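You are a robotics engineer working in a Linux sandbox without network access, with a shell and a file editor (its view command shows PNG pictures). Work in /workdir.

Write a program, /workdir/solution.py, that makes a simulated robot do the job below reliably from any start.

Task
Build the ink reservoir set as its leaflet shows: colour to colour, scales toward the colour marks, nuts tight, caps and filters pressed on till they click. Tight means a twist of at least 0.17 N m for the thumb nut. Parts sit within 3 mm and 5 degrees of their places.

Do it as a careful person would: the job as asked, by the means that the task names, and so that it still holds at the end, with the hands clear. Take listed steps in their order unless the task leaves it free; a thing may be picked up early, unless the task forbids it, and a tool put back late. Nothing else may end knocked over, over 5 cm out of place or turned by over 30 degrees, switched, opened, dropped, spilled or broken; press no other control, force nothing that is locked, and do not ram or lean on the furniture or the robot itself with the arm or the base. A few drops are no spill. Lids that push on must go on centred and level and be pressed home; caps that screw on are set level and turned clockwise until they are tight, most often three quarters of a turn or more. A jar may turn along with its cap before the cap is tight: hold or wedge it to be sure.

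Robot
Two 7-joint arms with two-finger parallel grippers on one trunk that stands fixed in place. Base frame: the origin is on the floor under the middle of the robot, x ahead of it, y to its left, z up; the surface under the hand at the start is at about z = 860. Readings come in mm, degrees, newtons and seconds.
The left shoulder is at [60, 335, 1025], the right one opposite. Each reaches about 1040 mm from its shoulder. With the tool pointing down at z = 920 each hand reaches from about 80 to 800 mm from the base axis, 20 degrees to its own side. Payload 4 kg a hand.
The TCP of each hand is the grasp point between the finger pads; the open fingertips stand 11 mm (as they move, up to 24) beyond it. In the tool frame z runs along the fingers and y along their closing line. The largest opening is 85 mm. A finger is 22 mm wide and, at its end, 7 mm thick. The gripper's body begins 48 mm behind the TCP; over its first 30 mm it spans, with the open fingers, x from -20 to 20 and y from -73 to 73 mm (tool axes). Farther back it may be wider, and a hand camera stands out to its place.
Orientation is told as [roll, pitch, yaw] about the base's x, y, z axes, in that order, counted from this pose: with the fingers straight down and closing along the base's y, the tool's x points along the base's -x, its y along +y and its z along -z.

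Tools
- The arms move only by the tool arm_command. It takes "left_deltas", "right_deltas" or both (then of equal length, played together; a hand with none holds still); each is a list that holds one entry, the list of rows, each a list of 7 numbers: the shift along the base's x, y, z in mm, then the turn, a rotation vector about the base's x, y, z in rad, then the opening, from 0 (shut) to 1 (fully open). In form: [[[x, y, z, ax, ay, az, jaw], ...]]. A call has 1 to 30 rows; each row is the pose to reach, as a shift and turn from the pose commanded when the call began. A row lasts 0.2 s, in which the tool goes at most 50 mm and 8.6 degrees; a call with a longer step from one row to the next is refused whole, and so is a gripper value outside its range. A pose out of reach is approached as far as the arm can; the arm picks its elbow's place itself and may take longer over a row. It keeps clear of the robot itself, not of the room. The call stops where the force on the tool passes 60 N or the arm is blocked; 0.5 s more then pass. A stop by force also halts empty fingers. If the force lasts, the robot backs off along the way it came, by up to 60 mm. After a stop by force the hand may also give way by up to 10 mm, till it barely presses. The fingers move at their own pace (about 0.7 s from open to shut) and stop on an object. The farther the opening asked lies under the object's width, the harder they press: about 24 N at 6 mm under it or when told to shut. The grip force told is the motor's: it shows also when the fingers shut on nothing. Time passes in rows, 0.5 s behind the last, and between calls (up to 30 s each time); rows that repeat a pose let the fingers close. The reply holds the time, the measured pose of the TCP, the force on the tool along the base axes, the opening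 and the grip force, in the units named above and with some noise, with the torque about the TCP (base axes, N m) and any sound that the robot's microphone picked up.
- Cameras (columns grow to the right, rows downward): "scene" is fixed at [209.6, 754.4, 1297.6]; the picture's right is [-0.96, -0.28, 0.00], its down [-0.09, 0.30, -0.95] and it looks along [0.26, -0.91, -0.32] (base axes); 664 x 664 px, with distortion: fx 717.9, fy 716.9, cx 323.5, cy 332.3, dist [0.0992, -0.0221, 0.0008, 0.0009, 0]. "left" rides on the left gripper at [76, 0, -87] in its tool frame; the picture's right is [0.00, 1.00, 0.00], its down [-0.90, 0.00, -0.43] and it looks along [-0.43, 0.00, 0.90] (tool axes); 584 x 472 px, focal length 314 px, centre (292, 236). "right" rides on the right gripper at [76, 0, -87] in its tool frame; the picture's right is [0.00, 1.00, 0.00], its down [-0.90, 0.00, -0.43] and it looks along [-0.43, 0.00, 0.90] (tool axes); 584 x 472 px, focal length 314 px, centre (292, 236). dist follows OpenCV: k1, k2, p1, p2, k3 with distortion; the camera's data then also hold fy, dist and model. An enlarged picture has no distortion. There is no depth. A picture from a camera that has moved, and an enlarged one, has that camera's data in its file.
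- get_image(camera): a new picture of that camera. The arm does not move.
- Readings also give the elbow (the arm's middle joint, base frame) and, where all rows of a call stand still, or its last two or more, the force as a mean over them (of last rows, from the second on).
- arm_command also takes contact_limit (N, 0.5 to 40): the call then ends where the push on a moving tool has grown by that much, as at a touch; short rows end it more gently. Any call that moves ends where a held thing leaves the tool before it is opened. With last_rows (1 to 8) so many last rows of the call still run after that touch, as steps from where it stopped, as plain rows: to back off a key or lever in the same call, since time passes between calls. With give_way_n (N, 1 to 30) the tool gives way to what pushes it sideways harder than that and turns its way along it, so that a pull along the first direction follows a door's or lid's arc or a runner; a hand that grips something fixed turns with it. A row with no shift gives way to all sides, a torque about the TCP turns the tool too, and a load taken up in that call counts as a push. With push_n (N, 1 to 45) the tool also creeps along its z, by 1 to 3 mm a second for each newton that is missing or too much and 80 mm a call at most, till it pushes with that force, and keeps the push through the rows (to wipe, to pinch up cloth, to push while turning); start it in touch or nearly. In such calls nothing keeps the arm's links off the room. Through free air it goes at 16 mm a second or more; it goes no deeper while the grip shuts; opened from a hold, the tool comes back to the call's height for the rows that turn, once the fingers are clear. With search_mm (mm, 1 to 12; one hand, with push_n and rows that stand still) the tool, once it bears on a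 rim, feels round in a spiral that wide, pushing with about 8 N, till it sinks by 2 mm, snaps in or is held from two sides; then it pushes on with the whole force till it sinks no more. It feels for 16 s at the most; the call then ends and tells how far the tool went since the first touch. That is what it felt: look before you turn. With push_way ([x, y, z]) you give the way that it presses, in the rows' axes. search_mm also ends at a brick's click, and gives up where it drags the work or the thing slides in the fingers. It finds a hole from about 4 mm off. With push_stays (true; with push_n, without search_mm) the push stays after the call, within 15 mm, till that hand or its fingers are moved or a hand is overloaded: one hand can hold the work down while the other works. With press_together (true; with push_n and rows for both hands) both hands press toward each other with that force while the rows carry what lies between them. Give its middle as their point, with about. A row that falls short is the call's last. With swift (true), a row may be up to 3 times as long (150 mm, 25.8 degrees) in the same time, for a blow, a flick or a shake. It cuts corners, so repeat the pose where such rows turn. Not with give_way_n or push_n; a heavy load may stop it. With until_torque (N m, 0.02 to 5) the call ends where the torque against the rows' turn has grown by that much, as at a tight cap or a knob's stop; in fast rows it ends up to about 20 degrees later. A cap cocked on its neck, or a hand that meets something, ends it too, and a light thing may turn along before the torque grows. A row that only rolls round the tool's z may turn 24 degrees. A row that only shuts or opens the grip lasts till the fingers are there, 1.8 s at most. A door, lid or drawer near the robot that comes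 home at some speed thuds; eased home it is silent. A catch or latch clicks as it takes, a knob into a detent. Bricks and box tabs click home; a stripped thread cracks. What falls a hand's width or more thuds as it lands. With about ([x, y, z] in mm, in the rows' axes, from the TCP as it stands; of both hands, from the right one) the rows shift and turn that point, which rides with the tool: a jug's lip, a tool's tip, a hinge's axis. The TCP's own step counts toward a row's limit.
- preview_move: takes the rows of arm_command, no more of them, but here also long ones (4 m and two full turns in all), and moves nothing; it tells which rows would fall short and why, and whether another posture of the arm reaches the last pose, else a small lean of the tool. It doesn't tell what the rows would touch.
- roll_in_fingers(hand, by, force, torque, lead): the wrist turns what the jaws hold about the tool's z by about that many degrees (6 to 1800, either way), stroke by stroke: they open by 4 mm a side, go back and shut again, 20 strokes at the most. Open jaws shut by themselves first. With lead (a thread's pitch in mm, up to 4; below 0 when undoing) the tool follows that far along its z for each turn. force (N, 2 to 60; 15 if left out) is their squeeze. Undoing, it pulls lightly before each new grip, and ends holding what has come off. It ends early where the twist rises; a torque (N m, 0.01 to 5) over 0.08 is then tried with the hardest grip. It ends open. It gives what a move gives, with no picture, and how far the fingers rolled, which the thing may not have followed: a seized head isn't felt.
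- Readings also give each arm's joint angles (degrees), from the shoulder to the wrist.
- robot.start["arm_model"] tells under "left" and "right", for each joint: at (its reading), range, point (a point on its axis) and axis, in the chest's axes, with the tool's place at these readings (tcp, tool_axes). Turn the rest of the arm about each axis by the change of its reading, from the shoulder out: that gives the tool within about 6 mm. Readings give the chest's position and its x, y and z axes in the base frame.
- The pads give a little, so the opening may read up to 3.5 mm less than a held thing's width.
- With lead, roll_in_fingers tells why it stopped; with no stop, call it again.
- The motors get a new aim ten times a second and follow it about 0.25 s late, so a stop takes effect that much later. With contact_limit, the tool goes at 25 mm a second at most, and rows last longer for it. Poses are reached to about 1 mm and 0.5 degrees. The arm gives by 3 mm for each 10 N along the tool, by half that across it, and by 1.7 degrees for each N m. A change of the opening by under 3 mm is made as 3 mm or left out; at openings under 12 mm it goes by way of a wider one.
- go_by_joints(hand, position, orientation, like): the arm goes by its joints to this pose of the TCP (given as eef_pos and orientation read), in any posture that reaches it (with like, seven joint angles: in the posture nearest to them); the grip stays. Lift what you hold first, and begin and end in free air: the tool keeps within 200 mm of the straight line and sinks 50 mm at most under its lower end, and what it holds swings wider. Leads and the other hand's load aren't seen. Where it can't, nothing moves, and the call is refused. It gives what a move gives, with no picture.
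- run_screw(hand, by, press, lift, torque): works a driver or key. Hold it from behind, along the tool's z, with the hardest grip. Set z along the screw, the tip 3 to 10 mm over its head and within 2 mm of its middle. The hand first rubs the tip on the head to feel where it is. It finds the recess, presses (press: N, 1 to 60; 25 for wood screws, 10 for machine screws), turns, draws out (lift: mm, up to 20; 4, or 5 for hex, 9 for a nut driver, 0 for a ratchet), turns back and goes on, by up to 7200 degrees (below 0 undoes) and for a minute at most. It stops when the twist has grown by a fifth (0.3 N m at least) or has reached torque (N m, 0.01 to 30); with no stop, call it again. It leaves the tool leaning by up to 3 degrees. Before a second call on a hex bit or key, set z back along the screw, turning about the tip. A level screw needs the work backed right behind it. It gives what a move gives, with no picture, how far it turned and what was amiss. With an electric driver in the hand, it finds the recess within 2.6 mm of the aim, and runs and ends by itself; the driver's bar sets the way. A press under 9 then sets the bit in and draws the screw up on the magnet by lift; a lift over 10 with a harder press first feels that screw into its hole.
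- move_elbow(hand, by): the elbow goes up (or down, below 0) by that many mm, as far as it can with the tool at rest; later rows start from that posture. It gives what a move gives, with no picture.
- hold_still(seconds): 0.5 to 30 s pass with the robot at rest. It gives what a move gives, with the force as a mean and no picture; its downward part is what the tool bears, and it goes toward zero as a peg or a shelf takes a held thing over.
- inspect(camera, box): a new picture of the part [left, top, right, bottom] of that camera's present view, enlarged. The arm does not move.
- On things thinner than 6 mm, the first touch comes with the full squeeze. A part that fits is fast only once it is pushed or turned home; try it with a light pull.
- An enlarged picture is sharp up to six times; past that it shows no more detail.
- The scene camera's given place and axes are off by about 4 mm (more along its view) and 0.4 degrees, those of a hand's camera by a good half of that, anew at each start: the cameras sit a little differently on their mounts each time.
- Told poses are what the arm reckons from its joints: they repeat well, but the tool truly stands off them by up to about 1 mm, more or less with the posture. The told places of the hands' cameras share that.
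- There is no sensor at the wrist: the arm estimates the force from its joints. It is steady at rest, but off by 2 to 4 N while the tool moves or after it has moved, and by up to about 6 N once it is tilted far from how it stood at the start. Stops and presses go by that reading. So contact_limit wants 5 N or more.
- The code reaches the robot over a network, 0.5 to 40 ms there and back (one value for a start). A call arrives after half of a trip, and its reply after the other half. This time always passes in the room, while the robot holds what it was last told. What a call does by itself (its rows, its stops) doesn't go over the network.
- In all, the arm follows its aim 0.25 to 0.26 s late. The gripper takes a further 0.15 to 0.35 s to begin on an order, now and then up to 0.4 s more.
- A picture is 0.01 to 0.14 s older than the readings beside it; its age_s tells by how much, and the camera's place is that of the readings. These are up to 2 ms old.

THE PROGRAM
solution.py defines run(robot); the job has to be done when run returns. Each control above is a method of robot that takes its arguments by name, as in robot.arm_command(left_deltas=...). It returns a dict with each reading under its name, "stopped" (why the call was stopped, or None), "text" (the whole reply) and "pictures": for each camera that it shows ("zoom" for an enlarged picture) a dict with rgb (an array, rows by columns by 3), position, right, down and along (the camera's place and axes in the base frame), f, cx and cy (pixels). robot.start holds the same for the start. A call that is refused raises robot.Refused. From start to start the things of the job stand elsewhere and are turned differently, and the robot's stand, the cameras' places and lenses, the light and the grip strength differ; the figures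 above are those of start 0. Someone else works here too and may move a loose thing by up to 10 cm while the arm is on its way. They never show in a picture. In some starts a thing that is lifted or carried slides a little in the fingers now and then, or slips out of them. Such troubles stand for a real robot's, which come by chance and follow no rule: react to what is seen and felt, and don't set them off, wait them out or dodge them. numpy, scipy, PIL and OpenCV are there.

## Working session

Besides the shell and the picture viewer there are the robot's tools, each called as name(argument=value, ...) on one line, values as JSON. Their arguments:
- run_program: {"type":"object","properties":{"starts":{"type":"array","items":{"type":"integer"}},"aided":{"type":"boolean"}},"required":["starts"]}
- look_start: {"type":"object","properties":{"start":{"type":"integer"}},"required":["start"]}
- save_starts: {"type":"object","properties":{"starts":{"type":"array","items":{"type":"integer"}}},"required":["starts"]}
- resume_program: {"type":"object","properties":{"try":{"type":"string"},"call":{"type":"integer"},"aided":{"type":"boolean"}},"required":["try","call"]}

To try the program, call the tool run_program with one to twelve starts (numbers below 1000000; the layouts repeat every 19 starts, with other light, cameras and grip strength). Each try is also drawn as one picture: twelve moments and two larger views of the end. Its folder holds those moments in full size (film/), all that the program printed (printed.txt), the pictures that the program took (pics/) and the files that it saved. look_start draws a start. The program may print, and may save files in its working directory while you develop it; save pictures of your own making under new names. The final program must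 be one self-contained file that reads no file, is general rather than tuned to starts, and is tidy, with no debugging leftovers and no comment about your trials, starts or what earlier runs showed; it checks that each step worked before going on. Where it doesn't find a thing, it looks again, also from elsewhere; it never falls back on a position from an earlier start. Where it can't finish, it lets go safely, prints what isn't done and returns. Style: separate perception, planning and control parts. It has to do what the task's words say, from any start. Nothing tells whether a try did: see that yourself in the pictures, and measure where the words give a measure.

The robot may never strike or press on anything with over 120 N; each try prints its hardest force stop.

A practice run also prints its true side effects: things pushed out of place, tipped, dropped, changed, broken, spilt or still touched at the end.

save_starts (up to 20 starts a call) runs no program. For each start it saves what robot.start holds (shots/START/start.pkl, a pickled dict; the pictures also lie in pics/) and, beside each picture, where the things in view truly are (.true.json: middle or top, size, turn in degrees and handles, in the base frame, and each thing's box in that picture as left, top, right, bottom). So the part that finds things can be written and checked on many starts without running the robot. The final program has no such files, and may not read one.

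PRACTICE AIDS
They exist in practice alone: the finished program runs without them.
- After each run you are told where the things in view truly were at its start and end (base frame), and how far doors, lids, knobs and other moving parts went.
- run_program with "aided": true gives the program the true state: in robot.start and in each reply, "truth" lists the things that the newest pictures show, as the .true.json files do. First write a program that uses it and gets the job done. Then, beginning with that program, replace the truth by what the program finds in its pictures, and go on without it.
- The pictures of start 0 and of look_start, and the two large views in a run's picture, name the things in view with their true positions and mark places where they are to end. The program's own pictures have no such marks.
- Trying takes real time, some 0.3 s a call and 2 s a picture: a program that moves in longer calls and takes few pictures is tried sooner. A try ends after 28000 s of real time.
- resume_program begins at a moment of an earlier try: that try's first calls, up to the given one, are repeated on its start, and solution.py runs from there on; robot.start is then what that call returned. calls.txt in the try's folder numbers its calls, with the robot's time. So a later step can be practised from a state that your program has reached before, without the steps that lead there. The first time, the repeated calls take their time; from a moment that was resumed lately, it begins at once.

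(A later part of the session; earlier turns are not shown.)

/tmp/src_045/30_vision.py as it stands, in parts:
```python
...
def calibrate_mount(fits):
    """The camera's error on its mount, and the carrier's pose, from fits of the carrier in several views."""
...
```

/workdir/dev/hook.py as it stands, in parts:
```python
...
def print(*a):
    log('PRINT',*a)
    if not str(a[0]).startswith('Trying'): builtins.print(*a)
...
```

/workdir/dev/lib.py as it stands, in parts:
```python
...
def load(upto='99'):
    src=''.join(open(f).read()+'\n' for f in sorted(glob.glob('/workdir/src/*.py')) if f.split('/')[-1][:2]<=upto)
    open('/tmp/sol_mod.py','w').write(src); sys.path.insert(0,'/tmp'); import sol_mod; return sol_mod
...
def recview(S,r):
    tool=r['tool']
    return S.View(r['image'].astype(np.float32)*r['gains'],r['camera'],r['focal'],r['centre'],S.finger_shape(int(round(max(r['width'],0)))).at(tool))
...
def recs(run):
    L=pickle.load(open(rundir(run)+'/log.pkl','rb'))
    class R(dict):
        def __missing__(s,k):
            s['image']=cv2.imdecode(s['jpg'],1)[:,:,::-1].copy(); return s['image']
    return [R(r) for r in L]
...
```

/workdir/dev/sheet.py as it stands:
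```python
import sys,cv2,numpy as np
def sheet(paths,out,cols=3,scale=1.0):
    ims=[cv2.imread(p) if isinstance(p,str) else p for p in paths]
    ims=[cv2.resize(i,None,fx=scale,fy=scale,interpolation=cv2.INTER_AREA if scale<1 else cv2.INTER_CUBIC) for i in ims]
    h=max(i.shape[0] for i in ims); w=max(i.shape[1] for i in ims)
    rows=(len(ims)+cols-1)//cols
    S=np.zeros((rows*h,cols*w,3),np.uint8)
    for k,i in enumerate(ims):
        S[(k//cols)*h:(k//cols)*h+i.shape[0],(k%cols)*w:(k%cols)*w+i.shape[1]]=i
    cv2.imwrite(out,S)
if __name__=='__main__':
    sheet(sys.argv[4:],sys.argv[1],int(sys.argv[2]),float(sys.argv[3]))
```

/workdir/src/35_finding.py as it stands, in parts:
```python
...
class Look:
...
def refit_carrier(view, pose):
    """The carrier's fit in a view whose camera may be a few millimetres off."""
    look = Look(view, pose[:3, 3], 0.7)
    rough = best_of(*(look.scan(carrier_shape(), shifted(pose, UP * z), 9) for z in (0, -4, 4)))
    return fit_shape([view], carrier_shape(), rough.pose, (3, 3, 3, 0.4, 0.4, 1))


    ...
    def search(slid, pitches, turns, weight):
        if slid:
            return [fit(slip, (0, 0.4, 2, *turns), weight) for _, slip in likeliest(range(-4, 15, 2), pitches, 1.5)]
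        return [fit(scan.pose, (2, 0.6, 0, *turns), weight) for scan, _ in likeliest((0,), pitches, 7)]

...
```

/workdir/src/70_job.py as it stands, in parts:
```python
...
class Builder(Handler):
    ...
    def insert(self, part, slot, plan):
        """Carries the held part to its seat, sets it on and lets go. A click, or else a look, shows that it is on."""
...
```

```bash
cd /workdir && for s in 1006 1009 1004; do echo "== $s"; awk '/> advance strap/{p=1} /> advance thumb/{p=0} p' runs/047_start$s/log.txt | cut -c1-150; done; echo == 1014; grep -B4 -A3 "STOP.*left the tool" runs/047_start1014/log.txt | cut -c1-150; echo == 1018; grep -B5 -A5 "did not get" runs/047_start1018/log.txt | cut -c1-170; echo == 1008;  grep -B5 -A1 "no way to carry" runs/047_start1008/log.txt | cut -c1-170
```

```text
== 1006
 331  522  > advance strap bar [0]
 331  522    plan strap bar -> T3.3 right held[-0.0, -0.0, 26.8]^0.0 pick[462, -50, 901, -270, 0, 0] place[609, -49, 970, -270, 0, 0]  
 338  536    check strap bar -> True [461.0, -49.6, 873.9]^0.0 n2  #120 (4.0s)
 340  536    check blue vent filter -> True [407.2, -121.1, 860.1]^0.0 n2  #122 
 344  542    feel [461.0, -49.6, 900.7] [-0.0, -0.0, -1.0] 10 -> -0.2 at[461.5, -50.2, 900.6]^0.1 w25.5 F-0.9 T-0.18 
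 347  544    fit_held strap bar -> S0.74 [-0.0, 0.2, 26.8]^0.0  w16.0 #123 
 349  546    fit_held strap bar -> S0.11 [-0.0, 0.3, 26.8]^0.0  w9.5 #124 
 349  546  PRINT Trying again: the strap bar has shifted in the fingers.
 350  547  STOP stopped in row 1 (right hand): the held thing left the tool
 352  548  > advance strap bar [0]
 352  548    > seek strap bar
 358  560    plan strap bar -> None  (3.1s)
 358  560    > free strap bar
 358  560      > set_aside strap bar
 358  560        plan strap bar -> None  
 358  560      > set_aside blue vent filter
 358  560        plan blue vent filter -> T2.4 right held[-0.0, 0.0, 32.3]^0.0 pick[407, -121, 892, 0, 0, 0] place[355, 41, 892, 0, 0, 0]  
 363  570        check blue vent filter -> True [407.6, -120.8, 860.1]^0.0 n3  #126 
 365  570        check blue filler cap -> True [404.5, -174.4, 860.1]^0.0 n2  #128 
 369  576        feel [407.6, -120.8, 892.4] [-0.0, -0.0, -1.0] 10 -> -0.3 at[407.9, -120.7, 892.2]^0.2 w27.4 F-2.4 T0.11 
 372  578        fit_held blue vent filter -> S0.74 [-0.2, 0.4, 32.3]^0.1  w17.5 #129 
 372  578        > put_down blue vent filter T2.4 right held[-0.0, 0.0, 32.3]^0.0 pick[407, -121, 892, 0, 0, 0] place[355, 41, 892, 0, 0, 0]
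 374  579          fit_held blue vent filter -> S0.67 [-0.2, 0.4, 33.1]^0.1  w17.5 #130 
 376  581          fit_held blue vent filter -> S0.65 [-0.2, 0.3, 32.1]^0.2  w17.5 #131 
 378  582          fit_held blue vent filter -> S0.61 [-0.2, 0.3, 32.2]^0.3  w17.5 #132 
 382  587          feel [0.0, 0.0, 891.8] [-0.0, -0.0, -1.0] 6 -> 0.5 at[354.4, 41.2, 892.3]^0.6 w17.5 F0.8 T-0.16 
 386  590          check blue vent filter -> True [354.5, 41.8, 859.9]^0.0 n1  #133 
 386  590  > advance strap bar [0]
 386  590    plan strap bar -> None  
 386  590    > free strap bar
 386  590      > set_aside strap bar
 386  590        plan strap bar -> None  (6.2s)
 386  590      > set_aside blue vent filter
 386  590        plan blue vent filter -> T0.0 right held[-1.4, 0.0, 32.2]^10.0 pick[359, 42, 892, 0, 10, 0] place[309, -49, 892, 0, 10, 0]  
 392  602        check blue vent filter -> True [354.2, 41.9, 859.9]^0.0 n1  #134 
 397  608        feel [358.5, 41.9, 891.8] [-0.0, -0.0, -1.0] 10 -> -0.3 at[358.1, 41.9, 891.6]^9.9 w25.8 F-1.0 T-0.03 
 400  609        fit_held blue vent filter -> S0.68 [-1.8, 0.4, 32.1]^10.0  w17.5 #136 
 400  609        > put_down blue vent filter T0.0 right held[-1.4, 0.0, 32.2]^10.0 pick[359, 42, 892, 0, 10, 0] place[309, -49, 892, 0, 10, 0]
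 402  611          fit_held blue vent filter -> S0.65 [-1.8, 0.2, 32.6]^10.0  w17.5 #137 
 404  612          fit_held blue vent filter -> S0.77 [-1.7, 0.4, 32.0]^10.0  w17.5 #138 
 406  613          fit_held blue vent filter -> S0.75 [-1.6, 0.4, 31.3]^10.0  w17.5 #139 
 408  616          feel [0.0, 0.0, 890.7] [-0.0, -0.0, -1.0] 6 -> 0.7 at[308.3, -50.3, 891.5]^9.9 w17.5 F1.8 T-0.07 
 412  619          check blue vent filter -> True [304.6, -49.2, 860.3]^0.1 n1  #140 
 412  619  > advance strap bar [0]
 412  619    plan strap bar -> None  (4.4s)
 412  619    > free strap bar
 412  619      > set_aside strap bar
 412  619        plan strap bar -> T11.6 left held[-0.0, -0.0, 28.8]^0.0 pick[438, -42, 895, 90, 0, 0] place[355, 41, 889, 90, 0, 0]  (6.7s)
 420  645        check strap bar -> True [438.3, -49.2, 865.9]^0.0 n2  #141 
 421  645  > advance strap bar [0]
 421  645    plan strap bar -> T13.8 right held[-3.0, -0.0, 28.8]^0.0 pick[438, -52, 895, -270, 0, 0] place[609, -52, 972, -270, 0, 0]  
 428  662    check strap bar -> True [437.9, -49.1, 865.9]^0.0 n2  #143 
 433  668    feel [437.9, -52.1, 894.7] [-0.0, -0.0, -1.0] 10 -> 0.9 at[437.9, -52.2, 895.7]^0.1 w23.2 F1.8 T-0.04 
 436  670    fit_held strap bar -> S0.63 [-3.0, 0.4, 28.8]^0.0  w16.0 #145 
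 438  672    fit_held strap bar -> S0.56 [-3.0, 0.6, 28.8]^0.0  w16.0 #146 
 440  674    fit_held strap bar -> S0.58 [-3.0, 0.2, 28.8]^0.0  w16.0 #147 
 442  675    fit_held strap bar -> S0.59 [-3.0, 0.7, 28.8]^0.0  w16.0 #148 
 443  675    align strap bar 0 -> [-0.8, 0.3, 0.0]^0.0  
 447  680    feel [0.0, 0.0, 971.2] [-0.0, -0.0, -1.0] 10 -> 2.1 at[609.3, -52.0, 973.3]^0.1 w16.0 F2.3 T-0.12 
 451  683    see_seated strap bar -> S0.80 [609.1, -48.3, 942.9]^0.0  #150 
== 1009
 434  576  > advance strap bar [0]
 434  576    plan strap bar -> T3.2 right held[-0.0, -0.0, 26.8]^0.0 pick[511, -99, 901, -270, 0, 0] place[657, -99, 969, -270, 0, 0]  (3.2s)
 441  587    check strap bar -> True [510.8, -98.7, 873.8]^0.0 n3  #182 (4.5s)
 443  587    check pink vent filter -> True [456.4, -181.9, 859.8]^0.0 n3  #184 
 447  594    feel [510.8, -98.7, 900.6] [-0.0, -0.0, -1.0] 10 -> 0.5 at[510.9, -98.4, 901.1]^0.4 w24.9 F-0.1 T0.14 
 450  596    fit_held strap bar -> S0.61 [0.0, -0.3, 26.8]^0.0  w16.0 #185 
 452  598    fit_held strap bar -> S0.44 [0.0, -0.3, 26.8]^0.0  w16.0 #186 
 454  600    fit_held strap bar -> S0.53 [0.0, -0.3, 26.8]^0.0  w16.0 #187 
 456  600    fit_held strap bar -> S0.55 [0.0, -0.3, 26.8]^0.0  w16.0 #188 
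 457  600    align strap bar 0 -> [0.4, -1.0, 0.0]^0.0  
 462  607    feel [0.0, 0.0, 969.0] [-0.0, -0.0, -1.0] 10 -> 21.1 at[657.0, -100.5, 990.0]^0.4 w16.0 F1.4 T0.08 (5.2s)
 463  613      STOP stopped in row 5 (right hand): it sank and bears again, or is held from two sides
 463  613    push 10 -> None at[655.5, -99.1, 980.1]^2.0 w16.0 F0.4 T0.12 (8.1s)
 466  614    fit_held strap bar -> S0.60 [-0.0, -0.4, 26.8]^0.0  w16.0 #190 
 468  616    fit_held strap bar -> S0.57 [0.0, -0.2, 26.8]^0.0  w16.0 #191 
 470  616    fit_held strap bar -> S0.58 [0.0, -0.3, 26.8]^0.0  w16.0 #192 
 472  617    fit_held strap bar -> S0.59 [0.0, -0.3, 26.8]^0.0  w16.0 #193 
 473  617    align strap bar 0 -> [-0.6, 0.5, -0.0]^0.0  
 477  623    feel [0.0, 0.0, 968.9] [-0.0, -0.0, -1.0] 10 -> 1.3 at[657.0, -99.3, 970.2]^0.3 w16.0 F3.4 T0.01 (3.3s)
 481  626    see_seated strap bar -> S0.82 [657.1, -99.2, 942.6]^0.0  #195 
== 1004
 388  581  > advance strap bar [0]
 388  581    plan strap bar -> T10.4 right held[-4.4, -0.0, 28.6]^18.0 pick[561, -104, 902, -90, 18, 0] place[707, -104, 971, -90, 18, 0]  (8.4s)
 394  590    check strap bar -> True [560.5, -98.6, 873.9]^0.0 n3  #137 (5.4s)
 399  597    feel [560.5, -103.3, 902.5] [-0.0, -0.0, -1.0] 10 -> -0.2 at[560.3, -103.7, 902.3]^17.9 w24.8 F0.6 T0.15 
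 402  599    fit_held strap bar -> S0.79 [-4.4, -0.3, 28.6]^18.0  w16.0 #139 
 404  600    fit_held strap bar -> S0.69 [-4.4, -0.2, 28.6]^18.0  w16.0 #140 
 406  602    fit_held strap bar -> S0.72 [-4.4, -0.3, 28.6]^18.0  w16.0 #141 
 408  603    fit_held strap bar -> S0.71 [-4.4, -0.3, 28.6]^18.0  w16.0 #142 
 409  603    align strap bar 0 -> [0.1, 0.7, 0.0]^0.0  
 413  609    feel [0.0, 0.0, 970.9] [-0.0, -0.0, -1.0] 10 -> 1.1 at[707.7, -103.5, 972.1]^18.0 w16.0 F0.5 T0.12 
 417  612    see_seated strap bar -> S0.84 [707.3, -99.0, 942.9]^0.0  #144 
== 1014
 184  265  > advance port seal [pink,yellow]
 184  265    plan port seal -> T3.8 right held[-0.0, 0.0, 27.5]^0.0 pick[534, -77, 894, -225, 0, 0] place[605, -74, 899, -270, 0, 0]  (24.6s)
 190  276    check port seal -> True [533.8, -76.9, 866.1]^0.0 n3  #92 
 195  282    feel [533.8, -76.9, 893.6] [-0.0, -0.0, -1.0] 10 -> 0.7 at[533.6, -77.0, 894.2]^0.3 w26.4 F0.5 T0.14 
 196  284    STOP stopped in row 1 (right hand): the held thing left the tool
 199  285    fit_held port seal -> S0.75 [0.1, -0.2, 27.5]^0.0  w14.4 #94 
 201  286    fit_held port seal -> S0.76 [0.1, -0.1, 27.5]^0.0  w14.4 #95 
 203  288    fit_held port seal -> S0.77 [0.1, 0.2, 28.2]^0.0  w14.4 #96 
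== 1018
 199  385    > free port seal
 199  385      > set_aside port seal
 199  385        plan port seal -> T9.4 left held[6.9, -0.0, 29.4]^10.0 pick[690, 30, 891, 15, -10, 0] place[357, 41, 893, 0, -10, 0]  (17.9s)
 206  427        check port seal -> True [687.5, 28.7, 862.9]^0.0 n2  #83 
 209  432        feel [689.1, 29.2, 893.0] [-0.0, -0.0, -1.0] 10 -> -0.7 at[689.0, 29.3, 892.3]^10.1 w26.9 F1.5 T0.3 
 213  436  PRINT Trying again: the fingers did not get the port seal right.
 213  436  > advance port seal [yellow]
 213  436    > seek port seal
 221  446      identify [686.2, 29.5, 869.8] -> None port seal [686.3, 29.9, 862.9]^0.0  #86 
 221  446    plan port seal -> T11.4 left held[-4.6, -0.0, 29.2]^18.0 pick[682, 30, 892, 180, 18, 0] place[606, -121, 903, 90, 18, 0]  (19.3s)
 227  462    check port seal -> True [685.9, 28.8, 862.9]^0.0 n2  #87 
 232  468    feel [681.2, 28.8, 892.1] [-0.0, -0.0, -1.0] 10 -> 0.2 at[681.0, 28.5, 892.3]^17.7 w26.9 F1.7 T0.29 
 236  472  PRINT Trying again: the fingers did not get the port seal right.
 236  472  > advance port seal [yellow]
 236  472    > seek port seal
 242  478      identify [686.7, 30.1, 869.8] -> None port seal [686.9, 30.3, 862.9]^0.0  #90 
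 242  478    plan port seal -> T12.5 right held[-4.6, -0.0, 29.2]^18.0 pick[682, 30, 892, -180, 18, 0] place[606, -121, 903, -270, 18, 0]  (25.1s)
 247  501    check port seal -> True [689.0, 29.5, 862.9]^0.0 n1  #91 
== 1008
 348  473    plan yellow reservoir -> T6.0 left held[-9.0, 0.0, 71.4]^10.0 pick[535, 219, 938, 263, 10, 0] place[605, -123, 943, 90, 10, 0]  (18.3s)
 354  488    check pink reservoir -> True [617.1, 214.1, 865.5]^0.0 n3  #128 (9.1s)
 356  488    check yellow reservoir -> True [535.4, 222.8, 865.6]^0.0 n2  #130 (4.2s)
 358  498    feel [617.0, 217.6, 937.4] [-0.0, -0.0, -1.0] 10 -> 0.1 at[617.7, 217.4, 937.6]^10.1 w67.2 F1.5 T0.13 
 361  501    fit_held pink reservoir -> S0.78 [-8.7, 0.4, 71.5]^9.6  w56.1 #131 
 361  501  PRINT Trying again: there is no way to carry the pink reservoir.
 363  507  > put_down pink reservoir
```

```bash
cd /workdir && grep -n "68[4-9]\.[0-9], [23][0-9]\.\|PRINT" runs/047_start1018/log.txt | cut -c1-170 | head -30; sed -n '/ 247  501/,/> advance reservoir/p' runs/047_start1018/log.txt | cut -c1-160 | head -40; sed -n 1,58p src/20_kit.py; sed -n 55,95p src/25_world.py
```

```text
26:  70  100    identify [684.1, 24.8, 869.9] -> None port seal [684.0, 26.3, 863.0]^0.0  #37 
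36:  90  132    check port seal -> True [687.2, 28.6, 863.0]^0.0 n1  #50 (5.5s)
51: 108  216    check port seal -> True [686.2, 27.1, 863.0]^0.0 n2  #58 (5.6s)
89: 198  385    check port seal -> True [687.8, 29.1, 861.0]^0.2 n1  #81 (9.1s)
95: 206  427        check port seal -> True [687.5, 28.7, 862.9]^0.0 n2  #83 
96: 209  432        feel [689.1, 29.2, 893.0] [-0.0, -0.0, -1.0] 10 -> -0.7 at[689.0, 29.3, 892.3]^10.1 w26.9 F1.5 T0.3 
97: 213  436  PRINT Trying again: the fingers did not get the port seal right.
100: 221  446      identify [686.2, 29.5, 869.8] -> None port seal [686.3, 29.9, 862.9]^0.0  #86 
102: 227  462    check port seal -> True [685.9, 28.8, 862.9]^0.0 n2  #87 
104: 236  472  PRINT Trying again: the fingers did not get the port seal right.
107: 242  478      identify [686.7, 30.1, 869.8] -> None port seal [686.9, 30.3, 862.9]^0.0  #90 
109: 247  501    check port seal -> True [689.0, 29.5, 862.9]^0.0 n1  #91 
110: 252  508    feel [684.4, 29.5, 892.1] [-0.0, -0.0, -1.0] 10 -> -0.9 at[684.7, 28.9, 891.2]^17.8 w26.9 F2.6 T0.03 
 247  501    check port seal -> True [689.0, 29.5, 862.9]^0.0 n1  #91 
 252  508    feel [684.4, 29.5, 892.1] [-0.0, -0.0, -1.0] 10 -> -0.9 at[684.7, 28.9, 891.2]^17.8 w26.9 F2.6 T0.03 
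 255  510    fit_held port seal -> S0.52 [-4.8, -0.1, 29.2]^18.0  w15.4 #93 
 257  512    fit_held port seal -> S0.58 [-4.9, -0.0, 29.4]^18.0  w15.4 #94 
 259  515    fit_held port seal -> S0.83 [-4.6, -0.3, 28.7]^18.0  w15.4 #95 
 261  516    fit_held port seal -> S0.81 [-4.7, 0.3, 28.9]^18.0  w15.4 #96 
 262  516    align port seal yellow -> [-0.2, 0.8, -0.0]^0.0  
 266  521    feel [0.0, 0.0, 902.2] [-0.0, -0.0, -1.0] 10 -> 1.1 at[605.8, -120.8, 903.3]^17.8 w16.6 F2.7 T0.05 
 270  524    see_seated port seal -> S0.87 [605.7, -124.9, 873.6]^0.0  #98 
 270  524  > free black filler cap
 270  524    > set_aside black filler cap
 270  524      plan black filler cap -> None  (23.2s)
 270  524      plan black filler cap -> None  
 270  524    > set_aside black vent filter
 270  524      plan black vent filter -> T0.1 right held[-1.4, 0.0, 32.2]^10.0 pick[455, -279, 901, -30, 10, 0] place[359, 41, 895, 0, 10, 0]  
 277  562      check black vent filter -> True [450.7, -277.0, 868.8]^0.0 n1  #99 
 280  566      feel [454.3, -279.1, 900.7] [-0.0, -0.0, -1.0] 10 -> 0.3 at[454.7, -278.6, 901.0]^10.3 w26.2 F-0.1 T0.06 
 283  568      fit_held black vent filter -> S0.61 [-1.6, -0.1, 32.1]^10.0  w17.6 #101 
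 283  568      > put_down black vent filter T0.1 right held[-1.4, 0.0, 32.2]^10.0 pick[455, -279, 901, -30, 10, 0] place[359, 41, 895, 0, 10, 0]
 285  569        fit_held black vent filter -> S0.65 [-1.7, 0.0, 33.0]^10.0  w17.6 #102 
 287  572        fit_held black vent filter -> S0.61 [-1.8, -0.2, 33.2]^10.0  w17.6 #103 
 289  573        fit_held black vent filter -> S0.61 [-1.7, -0.2, 32.7]^10.0  w17.6 #104 
 293  578        feel [0.0, 0.0, 895.0] [-0.0, -0.0, -1.0] 6 -> -0.1 at[358.8, 41.0, 894.9]^10.0 w17.6 F1.2 T0.08 
 297  581        check black vent filter -> True [355.2, 40.6, 862.4]^0.1 n1  #105 
 297  581  > free black filler cap
 297  581    > set_aside black filler cap
 297  581      plan black filler cap -> None  (9.1s)
 297  581      plan black filler cap -> None  
 297  581    > set_aside blue vent filter
 297  581      plan blue vent filter -> T0.6 right held[-1.4, -0.0, 32.2]^10.0 pick[397, -338, 895, -180, 10, 0] place[309, -49, 895, 0, 10, 0]  
 303  606      check blue vent filter -> True [403.2, -339.0, 862.8]^0.0 n1  #106 (4.6s)
 305  606      check black filler cap -> True [456.1, -325.3, 864.4]^2.6 n2  #108 
 306  606      check yellow filler cap -> True [405.7, -264.6, 859.5]^4.2 n2  #109 
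 310  615      feel [399.0, -339.0, 894.7] [-0.0, -0.0, -1.0] 10 -> -0.1 at[398.8, -339.9, 894.6]^9.8 w26.2 F3.2 T0.06 
 313  617      fit_held blue vent filter -> S0.49 [-1.2, -0.7, 32.2]^10.0  w17.9 #110 
 313  617      > put_down blue vent filter T0.6 right held[-1.4, -0.0, 32.2]^10.0 pick[397, -338, 895, -180, 10, 0] place[309, -49, 895, 0, 10, 0]
 315  619        fit_held blue vent filter -> S0.53 [-1.2, -0.6, 32.2]^10.0  w17.9 #111 
 318  627        fit_held blue vent filter -> S0.51 [-1.2, -0.5, 32.0]^10.0  w17.9 #112 
 320  628        fit_held blue vent filter -> S0.58 [-1.3, -0.2, 33.0]^10.0  w17.9 #113 
 324  633        feel [0.0, 0.0, 895.2] [-0.0, -0.0, -1.0] 6 -> -0.5 at[309.1, -49.3, 894.7]^10.3 w17.9 F1.4 T0.1 
# ======================================================================================
# The set's parts and the robot's hand
# ======================================================================================

INKS = ("black", "blue", "pink", "yellow")

# The carrier's frame lies on the floor of its bays, in their middle, with the colour marks
# toward -x. A part's frame lies in the middle of its foot, with z up.
BAYS = (75.0, 25.0, -25.0, -75.0)
POSTS = ((4.0, 116.0), (4.0, -116.0))
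SHOULDER, BAR_TOP, STUD_TIP = 72.0, 80.0, 92.0
THREAD, PITCH = 6.0, 1.0
NECK, VENT = (-16.5, 0.0), (20.0, 0.0)
CAP_SEAT, FILTER_SEAT = 72.0, 81.0
TRAY_FLOOR, TABLE_TOP = -5.0, -11.0
TRAY_X, TRAY_Y = (-183.0, 67.0), (-310.0, 310.0)
BAR_RESTS_X, BAR_RESTS_TOP = -143.0, 3.0
TABLE_HEIGHT = 860.0


@lru_cache(None)
def carrier_shape():
    solids = [box((-40, 40), (-129.6, 129.6), (TRAY_FLOOR, 0), "black")]
    for y in BAYS:
        solids.append(cylinder(8, (0, 8), None, (0, y)))
        for side in (-1, 1):
            solids.append(box(side * np.array([29.1, 31.3]), (y - 23.3, y + 23.3), (0, 15.7), "black"))
            solids.append(box((-29.1, 29.1), y + side * np.array([21.1, 23.3]), (0, 15.7), "black"))
    for post in POSTS:
        solids += [cylinder(13.8, (0, SHOULDER), None, post), cylinder(6, (SHOULDER, STUD_TIP - 0.6), None, post)]
    return Shape.of(solids)


@lru_cache(None)
def marks_shape():
    return Shape.of([box((-32.5, -31), (y - 20, y + 20), (0, 15.7)) for y in BAYS])


@lru_cache(None)
def fixture_shape():
    """The tray's rim, the bar's rests and the carrier's stops, in the carrier's frame."""
    rim = (TABLE_TOP, TABLE_TOP + 10)
    solids = []
    for side, x, y in zip((-1, 1), TRAY_X, TRAY_Y):
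        solids += [box((x, x - 4 * side), TRAY_Y, rim), box(TRAY_X, (y, y - 4 * side), rim),
                   box(BAR_RESTS_X + np.array([-15, 15]), side * np.array([66, 74]), (TRAY_FLOOR, BAR_RESTS_TOP)),
                   box((-45, 45), side * np.array([130.5, 135]), (TRAY_FLOOR, 2))]
        solids += [box((x, x * 1.11), side * np.array([116, 131]), (TRAY_FLOOR, 2)) for x in (-40.5, 40.5)]
    return Shape.of(solids)


@lru_cache(None)
def ground_shape():
    return Shape.of([box((-455, 400), (-900, 900), (TABLE_TOP - 100, TABLE_TOP)),
                     box(TRAY_X, TRAY_Y, (TABLE_TOP - 50, TRAY_FLOOR))])


@lru_cache(None)
        return world

    def solids(self, without=()):
        return self.things(without) + ground_shape().at(self.tray)

    def has_surface(self, point, without=()):
        """Whether there is something to lie on close to this point, at its height."""
        solids, spots = self.solids(without), point + _circle(6, 0) * 8
        return ((solids.distance(spots - 1.5 * UP) < 0) & (solids.distance(spots + 3 * UP) > 0)).any()

    def levels(self):
        """The heights at which a loose part can lie."""
        tops = [TRAY_FLOOR, TABLE_TOP, 0.0, BAR_RESTS_TOP]
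        if any(part.fitted for part in self.of_kind(RESERVOIR)):
            tops += [SHOULDER, BAR_TOP]
        return self.carrier[2, 3] + np.array(tops)

    def bears(self, part, pose):
        """Whether the part could rest so: borne all round its middle, and not sunk in anything."""
        shape = part.shape.at(pose)
        points, normals, _ = shape[shape.half[:, 2] > 0.1].skin(4)
        gaps = self.solids(without=[part]).distance(points - 2 * normals) - 2
        borne = points[(normals[:, 2] < -0.5) & (gaps < 2)] - shape.poses[0, :3, 3]
        return gaps.min() > -2.5 and len(borne) > 0 and (borne @ _circle(8, 0).T).max(0).min() > -1

    def has_twin(self, part, pose):
        """Whether another part of this kind is known to lie just there."""
        middle = moved(pose, UP * part.kind.size[2] / 2)
        return any(other is not part and other.pose is not None and np.linalg.norm(other.middle - middle) < 9
                   for other in self.of_kind(part.kind))

    def lies_on_set(self, point):
        return (np.abs(moved(inverse(self.carrier), point)[:2]) < (40, 130)).all()

    def patches(self):
        """Free points all over the tray and the table around it, at the height of a small part."""
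        points = moved(self.tray, list(product(range(-425, 196, 20), range(-400, 401, 20), (0,))))
        return points[self.things().distance(points + 6 * UP) > 6]

    def seat(self, kind, slot):
        """Where such a part belongs: in the bay, on the post or on the reservoir that `slot` names."""
```

```bash
cd /workdir && sed -n 185,335p src/35_finding.py; sed -n 135,165p src/60_bench.py; python3 dev/v.py 47.1018 4 0.55 o 83 85 86 87 90 91 92 93
```

```text
def look_at(view, part, point, world):
    """A look for this part about the point, among the known things that may hide it."""
    others = world.things(without=[part]) + world.shelf
    others = others.near([point, (point + view.eye) / 2], 110 + max(part.kind.size) / 2)
    return Look(view.among(others), point, 0.6 if part.kind.round else 1.2)


def resting_turns(kind, usual):
    """The usual ways a part lies, or the other ones."""
    if kind is BAR:
        return [frame(yaw=yaw) for yaw in (range(-8, 12, 4) if usual else range(-88, 92, 4))]
    if not kind.round:
        falls = [frame()] if usual else [frame(pitch=90) @ frame(yaw=spin) for spin in (0, 90, 180, 270)]
        return [frame(yaw=yaw) @ fall for yaw in range(0, 360, 12) for fall in falls]
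    if usual:
        return [frame()] if kind.reversible else [frame(), frame(pitch=180)]
    return ([frame(yaw=yaw, pitch=20) for yaw in range(0, 360, 60)]
            + [frame(yaw=yaw, pitch=76 if kind is FILTER else 90) for yaw in range(0, 360, 20)])


def laid(part, turn, view, pixel, level):
    """The part turned so, resting on this level, with its middle showing at the pixel."""
    middle = moved(turn, UP * part.kind.size[2] / 2)
    foot = np.concatenate(part.shape.at(turn).corners())[:, 2].min()
    return shifted(turn, view.on_level(pixel, level + middle[2] - foot) - middle)


def lies_square(part, pose):
    """Whether the part lies on one of its flat faces."""
    return np.abs(pose[2, 2 if part.kind.round else slice(3)]).max() > 0.9998


def refine(looks, part, pose, square, world):
    """Fits the part to all the looks at once; the first one has the last word on its place.

    On the set, a reservoir's own edges can pass for a cap of its colour, so such a sighting is doubted.
    """
    spin = 6 * (not part.kind.round or not lies_square(part, pose))
    freedom = (3, 3, 0, 0, 0, spin) if square else (3, 3, 2.5, 8, 8 * (part.kind is not BAR), spin)
    axes = pose[:3, :3] if part.kind is BAR and not square else None
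    pose = fit_shape([look.view for look in looks], part.shape, pose, freedom, axes).pose
    each = [look.fit(part.shape, pose, (1, 1, 0, 0, 0, 0), part.kind.crisp, reaches=(1.2, 0.7, 0.5)) for look in looks]
    spread = max(np.linalg.norm(seen.pose[:3, 3] - each[0].pose[:3, 3]) for seen in each)
    score, rank = np.mean([seen[:2] for seen in each], 0) * np.exp(-(spread / 3.5) ** 2)
    if world.has_twin(part, pose):
        return UNSEEN._replace(pose=pose)
    if part.kind is CAP and world.lies_on_set(pose[:3, 3]):
        score, rank = np.array([score, rank]) * ramp(looks[0].shows_through(part.shape.at(pose)), 0.6, 0.2)
    if not world.bears(part, pose):
        score, rank = 0.85 * score, 0.8 * rank
    return Sighting(score, rank * (1 if square else 0.9), each[0].pose)


def locate(looks, part, pixel, reach, world, usual):
    """The best sighting of the part about this pixel of the first look."""
    look, turns, scans = looks[0], resting_turns(part.kind, usual), []
    for level in world.levels():
        half = part.kind.size[2] / 2
        foot = look.view.on_level(pixel, level + half) - UP * half
        if level < world.carrier[2, 3] - 1 or part.kind is BAR or world.has_surface(foot, without=[part]):
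            scans += [look.scan(part.shape, laid(part, turn, look.view, pixel, level), reach) for turn in turns]
    scans = sorted((scan for scan in scans if scan.score > 0.1), key=lambda scan: -scan.rank)[:12]
    flat = [lies_square(part, scan.pose) and world.bears(part, scan.pose) for scan in scans]
    chosen = [(scan, True) for scan, square in zip(scans, flat) if square][:3]
    chosen += [(scan, False) for scan, square in zip(scans, flat) if not square][:2 if usual else 4]
    return best_of(*(refine(looks, part, scan.pose, square, world) for scan, square in chosen))


def hollow_on_top(looks, pose):
    """Whether the looks show a cap's hollow at the end where this pose has its top."""
    votes = 0.0
    for look, (z, outward) in product(looks, ((0, -1), (CAP.size[2], 1))):
        view = look.view
        rings = [moved(pose, _circle(32, 0) * radius + UP * z) for radius in (7.3, 9.2)]
        seen = view.shows(rings[0]) & view.shows(rings[1])
        if seen.mean() > 0.5 and outward * unit(view.eye - rings[0][0]) @ pose[:3, 2] > 0.4:
            inner, rim = (view.sample(view.project(ring[seen])).sum(-1) + 15 for ring in rings)
            votes += outward * np.clip(np.percentile(np.log(rim / inner), 75) - 0.4, -0.3, 0.3)
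    return votes > 0


def settled(looks, part, sighting, world):
    """The sighting, or a leaning one if that suits the looks clearly better, with the part's top at the right end."""
    if sighting.score > 0.2 and lies_square(part, sighting.pose):
        leaning = refine(looks, part, sighting.pose, False, world)
        if angle_between(leaning.pose[:3, 2], sighting.pose[:3, 2]) > (10 if part.kind.round else 3):
            sighting = best_of(sighting, leaning)
    if sighting.score and (hollow_on_top(looks, sighting.pose) if part.kind is CAP else
                           part.kind.reversible and lean(sighting.pose) > 90):
        return sighting._replace(pose=sighting.pose @ frame(UP * part.kind.size[2], pitch=180))
    return sighting


def track(looks, part, world):
    """The part's sighting at or near the place where it is thought to be."""
    rough = looks[0].scan(part.shape, part.pose, 4)
    best = refine(looks, part, rough.pose, lies_square(part, part.pose), world)
    for usual, enough in ((True, 0.8), (False, 0.7 if part.kind.round else SURE)):
        if best.score < enough:
            best = best_of(best, locate(looks, part, looks[0].view.project(part.middle), 12, world, usual))
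    return settled(looks, part, best, world)


def see_seated(look, part):
    """The sighting of a part that should stand upright close to its noted pose."""
    rough = look.scan(part.shape, part.pose, 2)
    return look.fit(part.shape, rough.pose, (1, 1, 0.3, 0.1, 0.1, 0.5 * (not part.kind.round)), part.kind.crisp)


def is_exposed(view, part, world):
    """Whether most of the part's top shows in the view."""
    points = part.middle + _circle(8, 0) * min(part.kind.size[:2]) * 0.4 + UP * part.kind.size[2] / 2
    return view.among(world.things(without=[part]) + world.shelf).shows(points).mean() > 0.7


def in_plain_sight(view, points, world):
    """For each point, whether a small part that lay there would show well in a whole picture."""
    hidden = view.hand.hides(points, view.eye, 7) | (world.things() + world.shelf).hides(points + 6 * UP, view.eye, 2)
    return view.contains(points, 20) & (np.linalg.norm(points - view.eye, axis=1) < 400) & ~hidden


def looks_absent(look, part, world):
    """Whether the part's colours are not where it should show in a whole picture."""
    if not look.view.contains(part.middle, 25) or not is_exposed(look.view, part, world):
        return False
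    look.coarse = look.coarse.among(world.things(without=[part]))
    paint = look.agreement(part.shape.at(part.pose), 2)
    return paint is not None and paint.max() < 0.25


def over_first_hit(view, pixel, solids, floor):
    """The point on this pixel's ray that lies a little higher than where it first meets the solids."""
    ray = np.array([view.on_level(pixel, floor + z) for z in np.arange(104, TABLE_TOP - 4, -2)])
    inside = np.flatnonzero(solids.distance(ray) < 0)
    return ray[max(inside.min(initial=len(ray) - 1) - 4, 0)]


def unexplained(look, world, paints, large, margin):
    """Points over blobs of these paints, on the tray or within `margin` of it, that no known thing accounts for."""
    view, floor, known, solids = look.coarse, world.carrier[2, 3], world.things(), world.solids()
    colourless = paints[0] in ("black", "white")
    if not colourless:
        known = known[np.isin(known.paints, paints)] + marks_shape().at(world.carrier)
    fingers = view.silhouette(view.hand, 2)
    mask = (np.max([look.paints[paint] for paint in paints], 0) > 0.45) & ~(view.silhouette(known, 1.5) | fingers)
    room = cv2.distanceTransform(np.pad(~fingers, 1).astype(np.uint8), cv2.DIST_L2, 5)
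    least, most = (11, 60) if large else (4.5, 15) if colourless else (1.6, 20)
    for pixel, radius in blob_peaks(mask, 1.9):
        point = view.on_level(pixel, floor + 35) if large else over_first_hit(view, pixel, solids, floor)

    def check(self, part, strict=True):
        """Looks closely at a loose part. One that does not show is forgotten, if `strict` or if seen only once."""
        look = self.close_look(part)
        earlier = [Look(view, part.middle, look.grain) for view in part.views
                   if angle_between(view.eye - part.middle, look.view.eye - part.middle) > 12]
        for looks in ([[look, *earlier[:2]]] if earlier else []) + [[look]]:
            sighting = track(looks, part, self.world)
            if sighting.score > (SURE if len(looks) > 1 or not strict else LIKELY):
                part.pose, part.views = sighting.pose, tuple(look.view for look in looks)
                return True
        if strict or len(part.views) < 2:
            part.forget()
        return False

    def worth_a_look(self, part, view):
        """Whether this view would tell more of a loose part than those before."""
        distance = np.linalg.norm(view.eye - part.middle)
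        if distance > 380 or not view.contains(part.middle, 35) or not is_exposed(view, part, self.world):
            return False
        nearest = min((np.linalg.norm(old.eye - part.middle) for old in part.views), default=1e3)
        angles = [angle_between(old.eye - part.middle, view.eye - part.middle) for old in part.views]
        return distance < 0.6 * nearest or (len(angles) == 1 and angles[0] > 20)

    def look_around(self, threshold=SURE, margin=100, known=None):
        """From where the hand stands, notices loose parts that have moved and finds missing ones."""
        world, view = self.world, self.arm.picture()
        look = Look(view, view.on_level(view.centre, world.carrier[2, 3]), 0.1)
        for part in [part for part in world.loose() if part is not known]:
            absent = looks_absent(look, part, world)
            if absent or self.worth_a_look(part, view):
```

View /tmp/a.png

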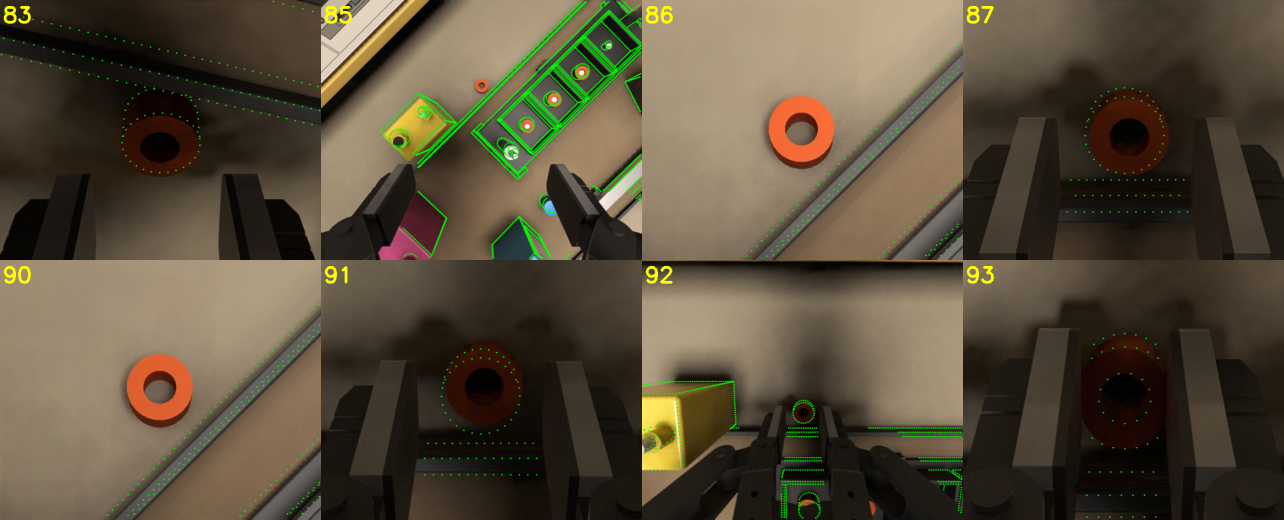

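```bash
cd /workdir && grep -h "calibrate" runs/04[3467]_*/log.txt | awk '{print $4,$6,$7,$8}' | sed 's/\^.*//' | paste - - | awk '{print $4,$8}' | tr '\n' ' '; echo; grep "calibrate" runs/047_start1018/log.txt; grep -n "def refit_carrier" -A14 src/35_finding.py; grep -n "def find_carrier" -A22 src/35_finding.py; grep -n "def move_carrier" -A10 src/25_world.py; python3 dev/v.py 47.1018 5 0.44 o 0 1 2 3 4 5 6 7 8 9
```

```text
871.0] 871.1] 871.1] 871.0] 871.0] 871.0] 871.0] 871.0] 871.0] 871.0] 870.9] 871.0] 871.0] 871.0] 870.9] 871.1] 871.0] 871.0] 871.0] 871.0] 871.0] 871.0] 871.0] 871.0] 871.0] 871.1] 870.9] 871.0] 871.0] 871.1] 871.0] 871.0] 871.0] 871.0] 871.0] 871.0] 870.6] 870.9] 870.9] 871.0] 871.0] 871.0] 870.7] 871.2] 871.0] 871.0] 871.0] 871.0] 871.0] 871.0] 871.0] 871.0] 871.0] 871.0] 871.0] 871.0] 870.9] 871.0] 870.9] 871.0] 871.0] 871.0] 871.0] 871.0] 870.6] 871.0] 870.8] 871.0] 871.0] 871.0] 871.0] 871.0] 870.7] 870.9] 871.0] 871.0] 870.8] 871.3] 871.1] 871.0] 871.0] 870.9] 870.8] 870.9] 871.0] 871.0] 871.0] 871.0] 871.0] 871.0] 870.9] 871.0] 871.0] 871.0] 873.9] 871.0] 
  16   32  calibrate left -> [604.9, -49.6, 873.9]^0.0  (13.2s)
  30   58  calibrate right -> [604.0, -49.9, 871.0]^0.0  (22.0s)
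155:def refit_carrier(view, pose):
156-    """The carrier's fit in a view whose camera may be a few millimetres off."""
157-    look = Look(view, pose[:3, 3], 0.7)
158-    rough = best_of(*(look.scan(carrier_shape(), shifted(pose, UP * z), 9) for z in (0, -4, 4)))
159-    return fit_shape([view], carrier_shape(), rough.pose, (3, 3, 3, 0.4, 0.4, 1))
160-
161-
162-def grey_gains(fits):
163-    """The colour gains that make the carrier's plastic grey."""
164-    points, normals, paints = carrier_shape().skin(6)
165-    points = points[(normals[:, 2] > 0.9) & (paints == "black")]
166-    colours = []
167-    for fit in fits:
168-        view, placed = fit.matches[0].view, moved(fit.pose, points)
169-        colours.append(view.sample(view.project(placed[view.shows(placed, carrier_shape().at(fit.pose))])))
139:def find_carrier(view):
140-    """The carrier's pose in a picture of the bench, as a sighting."""
141-    floor = TABLE_HEIGHT - TABLE_TOP
142-    look = Look(view, view.on_level(view.centre, floor), 1.3)
143-    dark = (look.paints["black"] > 0.4) & ~look.coarse.silhouette(view.hand, 3)
144-    seeds = [look.coarse.on_level(pixel, floor) for pixel, _ in blob_peaks(dark, 9)]
145-    seeds = [seed for seed in seeds if 350 < seed[0] < 800 and abs(seed[1]) < 350][:10]
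146-    shape, best = carrier_shape(), UNSEEN
147-    scans = [look.scan(shape, frame(seed, yaw), 70) for seed in seeds for yaw in (0, -5, 5, -10, 10)]
148-    for rough in sorted(scans, key=lambda scan: -scan.rank)[:3]:
149-        closer = best_of(*(look.scan(shape, rough.pose @ frame((0, y, 0), yaw), 12)
150-                           for y in (0, -50, 50) for yaw in (0, -2, 2)))
151-        best = best_of(best, look.fit(shape, closer.pose, (3, 3, 3, 0, 0, 2), reaches=(3, 2, 2, 1.5)))
152-    return best
153-
154-
155-def refit_carrier(view, pose):
156-    """The carrier's fit in a view whose camera may be a few millimetres off."""
157-    look = Look(view, pose[:3, 3], 0.7)
158-    rough = best_of(*(look.scan(carrier_shape(), shifted(pose, UP * z), 9) for z in (0, -4, 4)))
159-    return fit_shape([view], carrier_shape(), rough.pose, (3, 3, 3, 0.4, 0.4, 1))
160-
161-
31:    def move_carrier(self, pose):
32-        for part in self.parts:
33-            if part.fitted:
34-                part.pose = pose @ inverse(self.carrier) @ part.pose
35-        self.carrier = pose
36-
37-    def things(self, without=()):
38-        shapes = [part.shape.at(part.pose) for part in self.parts if part.pose is not None and part not in without]
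39-        shape = sum(shapes, fixture_shape().at(self.tray) + (NOTHING if "carrier" in without else
40-                                                             carrier_shape().at(self.carrier)))
41-        return shape[shape.half[:, 2] > 0.1]
```

View /tmp/a.png

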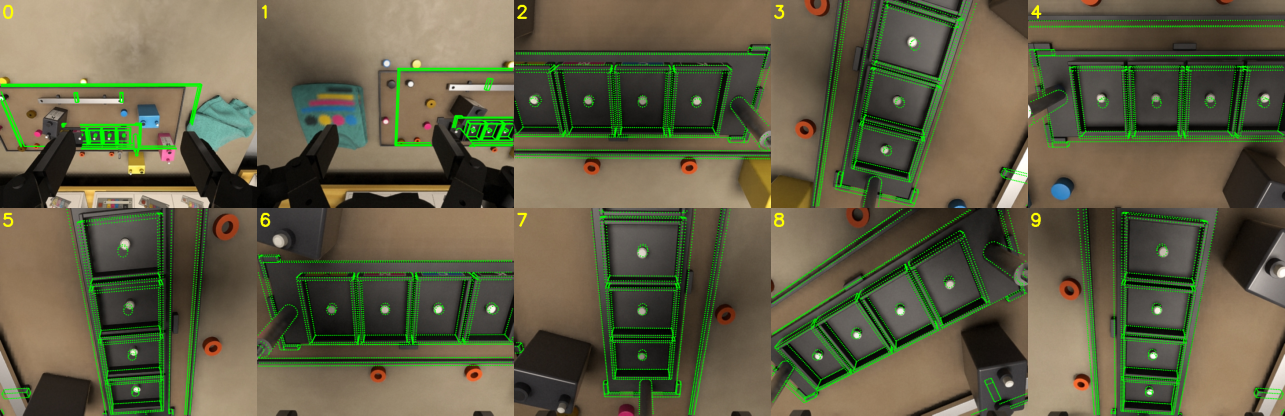

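```bash
cd /workdir && cat > dev/t_cal.py <<'EOF'
import sys; sys.path.insert(0,'/workdir/dev')
from lib import *
from multiprocessing import Pool
S=load('40')
def one(run):
    L=recs(run); out=[]
    for side in ('left','right'):
        fits=[]
        for r in L[:16]:
            if 'calibrate' in r['stack'] and r['side']==side:
                f=S.refit_carrier(recview(S,r),r['carrier'])
                fits.append(f)
        good=[f for f in fits if f.support>0.3]
        m,c=S.calibrate_mount(good)
        out.append('%s %s z %s sup %s -> %s mount %s %s'%(run,side[0],' '.join('%.1f'%(f.pose[2,3]-871) for f in fits),' '.join('%.2f'%f.support for f in fits),c[:3,3].round(1),m[:3,3].round(1),S.Rotation.from_matrix(m[:3,:3]).as_rotvec(degrees=True).round(2)))
    return out
if __name__=='__main__':
    runs=sys.argv[1:] or ['%d.%s'%(int(d.split('/')[-1][:3]),d.split('start')[1]) for d in sorted(glob.glob('/workdir/runs/04[3467]_*'))]
    for o in Pool(2).map(one,runs):
        for l in o: print(l)
EOF
time python3 dev/t_cal.py > /tmp/cal.txt; python3 - <<'EOF'
import re,numpy as np
rows=[l.rstrip() for l in open('/tmp/cal.txt')]
med=lambda l: np.median([float(x) for x in re.search(r' z (.*) sup',l)[1].split()])
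rows.sort(key=lambda l:-abs(med(l)))
print('\n'.join(rows[:14])); print(np.std([med(l) for l in rows]),np.mean([med(l) for l in rows]))
sp=lambda l: np.ptp([float(x) for x in re.search(r' z (.*) sup',l)[1].split()])
rows.sort(key=lambda l:-sp(l)); print(); print('\n'.join(rows[:6]))
EOF
```

```text
47.1018 l z 9.7 10.0 10.3 9.8 sup 0.77 0.80 0.78 0.81 -> [604.9 -49.6 873.9] mount [ 0.3 -0.6  7.6] [ 0.03 -0.01  0.02]
46.125 l z -6.3 -7.7 -7.2 -6.3 sup 0.76 0.61 0.79 0.81 -> [604.2 -50.9 871. ] mount [-1.1 -1.2 -8.4] [0.16 0.01 0.01]
44.88 l z -5.6 -5.5 -5.7 -5.4 sup 0.73 0.81 0.81 0.73 -> [ 653.2 -149.   870.6] mount [-1.5  1.1 -5.2] [-0.08 -0.    0.04]
47.1008 r z -5.0 -5.3 -5.1 -5.2 sup 0.75 0.76 0.76 0.78 -> [604.7 -50.4 870.9] mount [ 0.   1.6 -4.9] [0.1  0.08 0.05]
47.1009 r z -4.9 -4.9 -4.8 -5.1 sup 0.76 0.81 0.75 0.79 -> [ 653.4 -100.   870.9] mount [ 0.8  2.1 -4.2] [0.   0.05 0.02]
46.118 l z -4.6 -3.4 -4.4 -4.6 sup 0.77 0.57 0.78 0.77 -> [602.8 -51.2 870.9] mount [ 0.3  2.5 -3.1] [-0.17 -0.07 -0.07]
47.1008 l z 4.3 4.3 4.5 4.3 sup 0.74 0.80 0.75 0.78 -> [604.6 -51.5 871. ] mount [0.  0.4 5. ] [0.19 0.01 0.03]
43.68 l z -4.0 -4.3 -3.9 -4.1 sup 0.76 0.81 0.77 0.78 -> [605.7 -49.7 870.9] mount [ 1.2  2.2 -3.1] [0.04 0.03 0.02]
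44.76 r z 4.1 3.5 4.2 4.0 sup 0.73 0.73 0.72 0.75 -> [604.5 -48.6 871.1] mount [-0.5  0.7  5.2] [0.09 0.06 0.06]
43.63 r z -3.4 -3.8 -3.7 -3.6 sup 0.73 0.75 0.73 0.77 -> [604.9 -49.1 871. ] mount [-0.7 -0.4 -4.7] [ 0.07 -0.1  -0.05]
47.1006 l z 3.5 3.7 4.2 3.6 sup 0.75 0.79 0.75 0.77 -> [604.5 -49.7 871.1] mount [-0.4 -0.1  4.2] [-0.   -0.04 -0.02]
44.77 r z 3.9 3.4 3.6 3.6 sup 0.73 0.75 0.73 0.77 -> [604.6 -48.7 871. ] mount [-1.5 -1.4  3.1] [ 0.21 -0.11 -0.04]
46.126 l z -3.9 -3.3 -3.5 -3.6 sup 0.73 0.81 0.82 0.74 -> [ 652.4 -148.9  870.6] mount [-0.6  0.6 -3.2] [-0.12 -0.05  0.02]
44.79 r z 3.3 3.6 3.7 3.3 sup 0.73 0.76 0.73 0.77 -> [604.1 -49.3 871.1] mount [-0.3 -0.7  3.6] [0.01 0.03 0.02]
2.4456127788653106 -0.15989583333333332

44.92 l z 0.3 4.0 4.1 0.6 sup 0.75 0.84 0.83 0.75 -> [703.5 -98.9 870.7] mount [2.  2.6 4.5] [-0.05 -0.06  0.1 ]
47.1001 l z -0.0 -2.5 -1.8 -0.5 sup 0.67 0.79 0.78 0.75 -> [654.7 -99.2 870.7] mount [ 0.7 -2.4 -2. ] [-0.03  0.04  0.1 ]
47.1009 l z -1.3 -3.7 -3.5 -1.7 sup 0.70 0.81 0.80 0.77 -> [653.7 -99.  870.8] mount [-1.9 -0.7 -2.9] [ 0.17 -0.04  0.04]
46.130 l z -1.8 0.3 -0.9 -0.9 sup 0.69 0.76 0.77 0.68 -> [ 704.3 -101.   870.8] mount [-0.8  1.7  0.5] [ 0.12 -0.03 -0.15]
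43.69 l z 1.6 2.8 3.1 1.9 sup 0.74 0.82 0.83 0.74 -> [ 653.4 -148.8  871. ] mount [-1.6 -0.3  2.6] [-0.14 -0.11 -0.08]
46.125 l z -6.3 -7.7 -7.2 -6.3 sup 0.76 0.61 0.79 0.81 -> [604.2 -50.9 871. ] mount [-1.1 -1.2 -8.4] [0.16 0.01 0.01]
real	1m28.081s
user	2m45.128s
sys	0m4.630s
```

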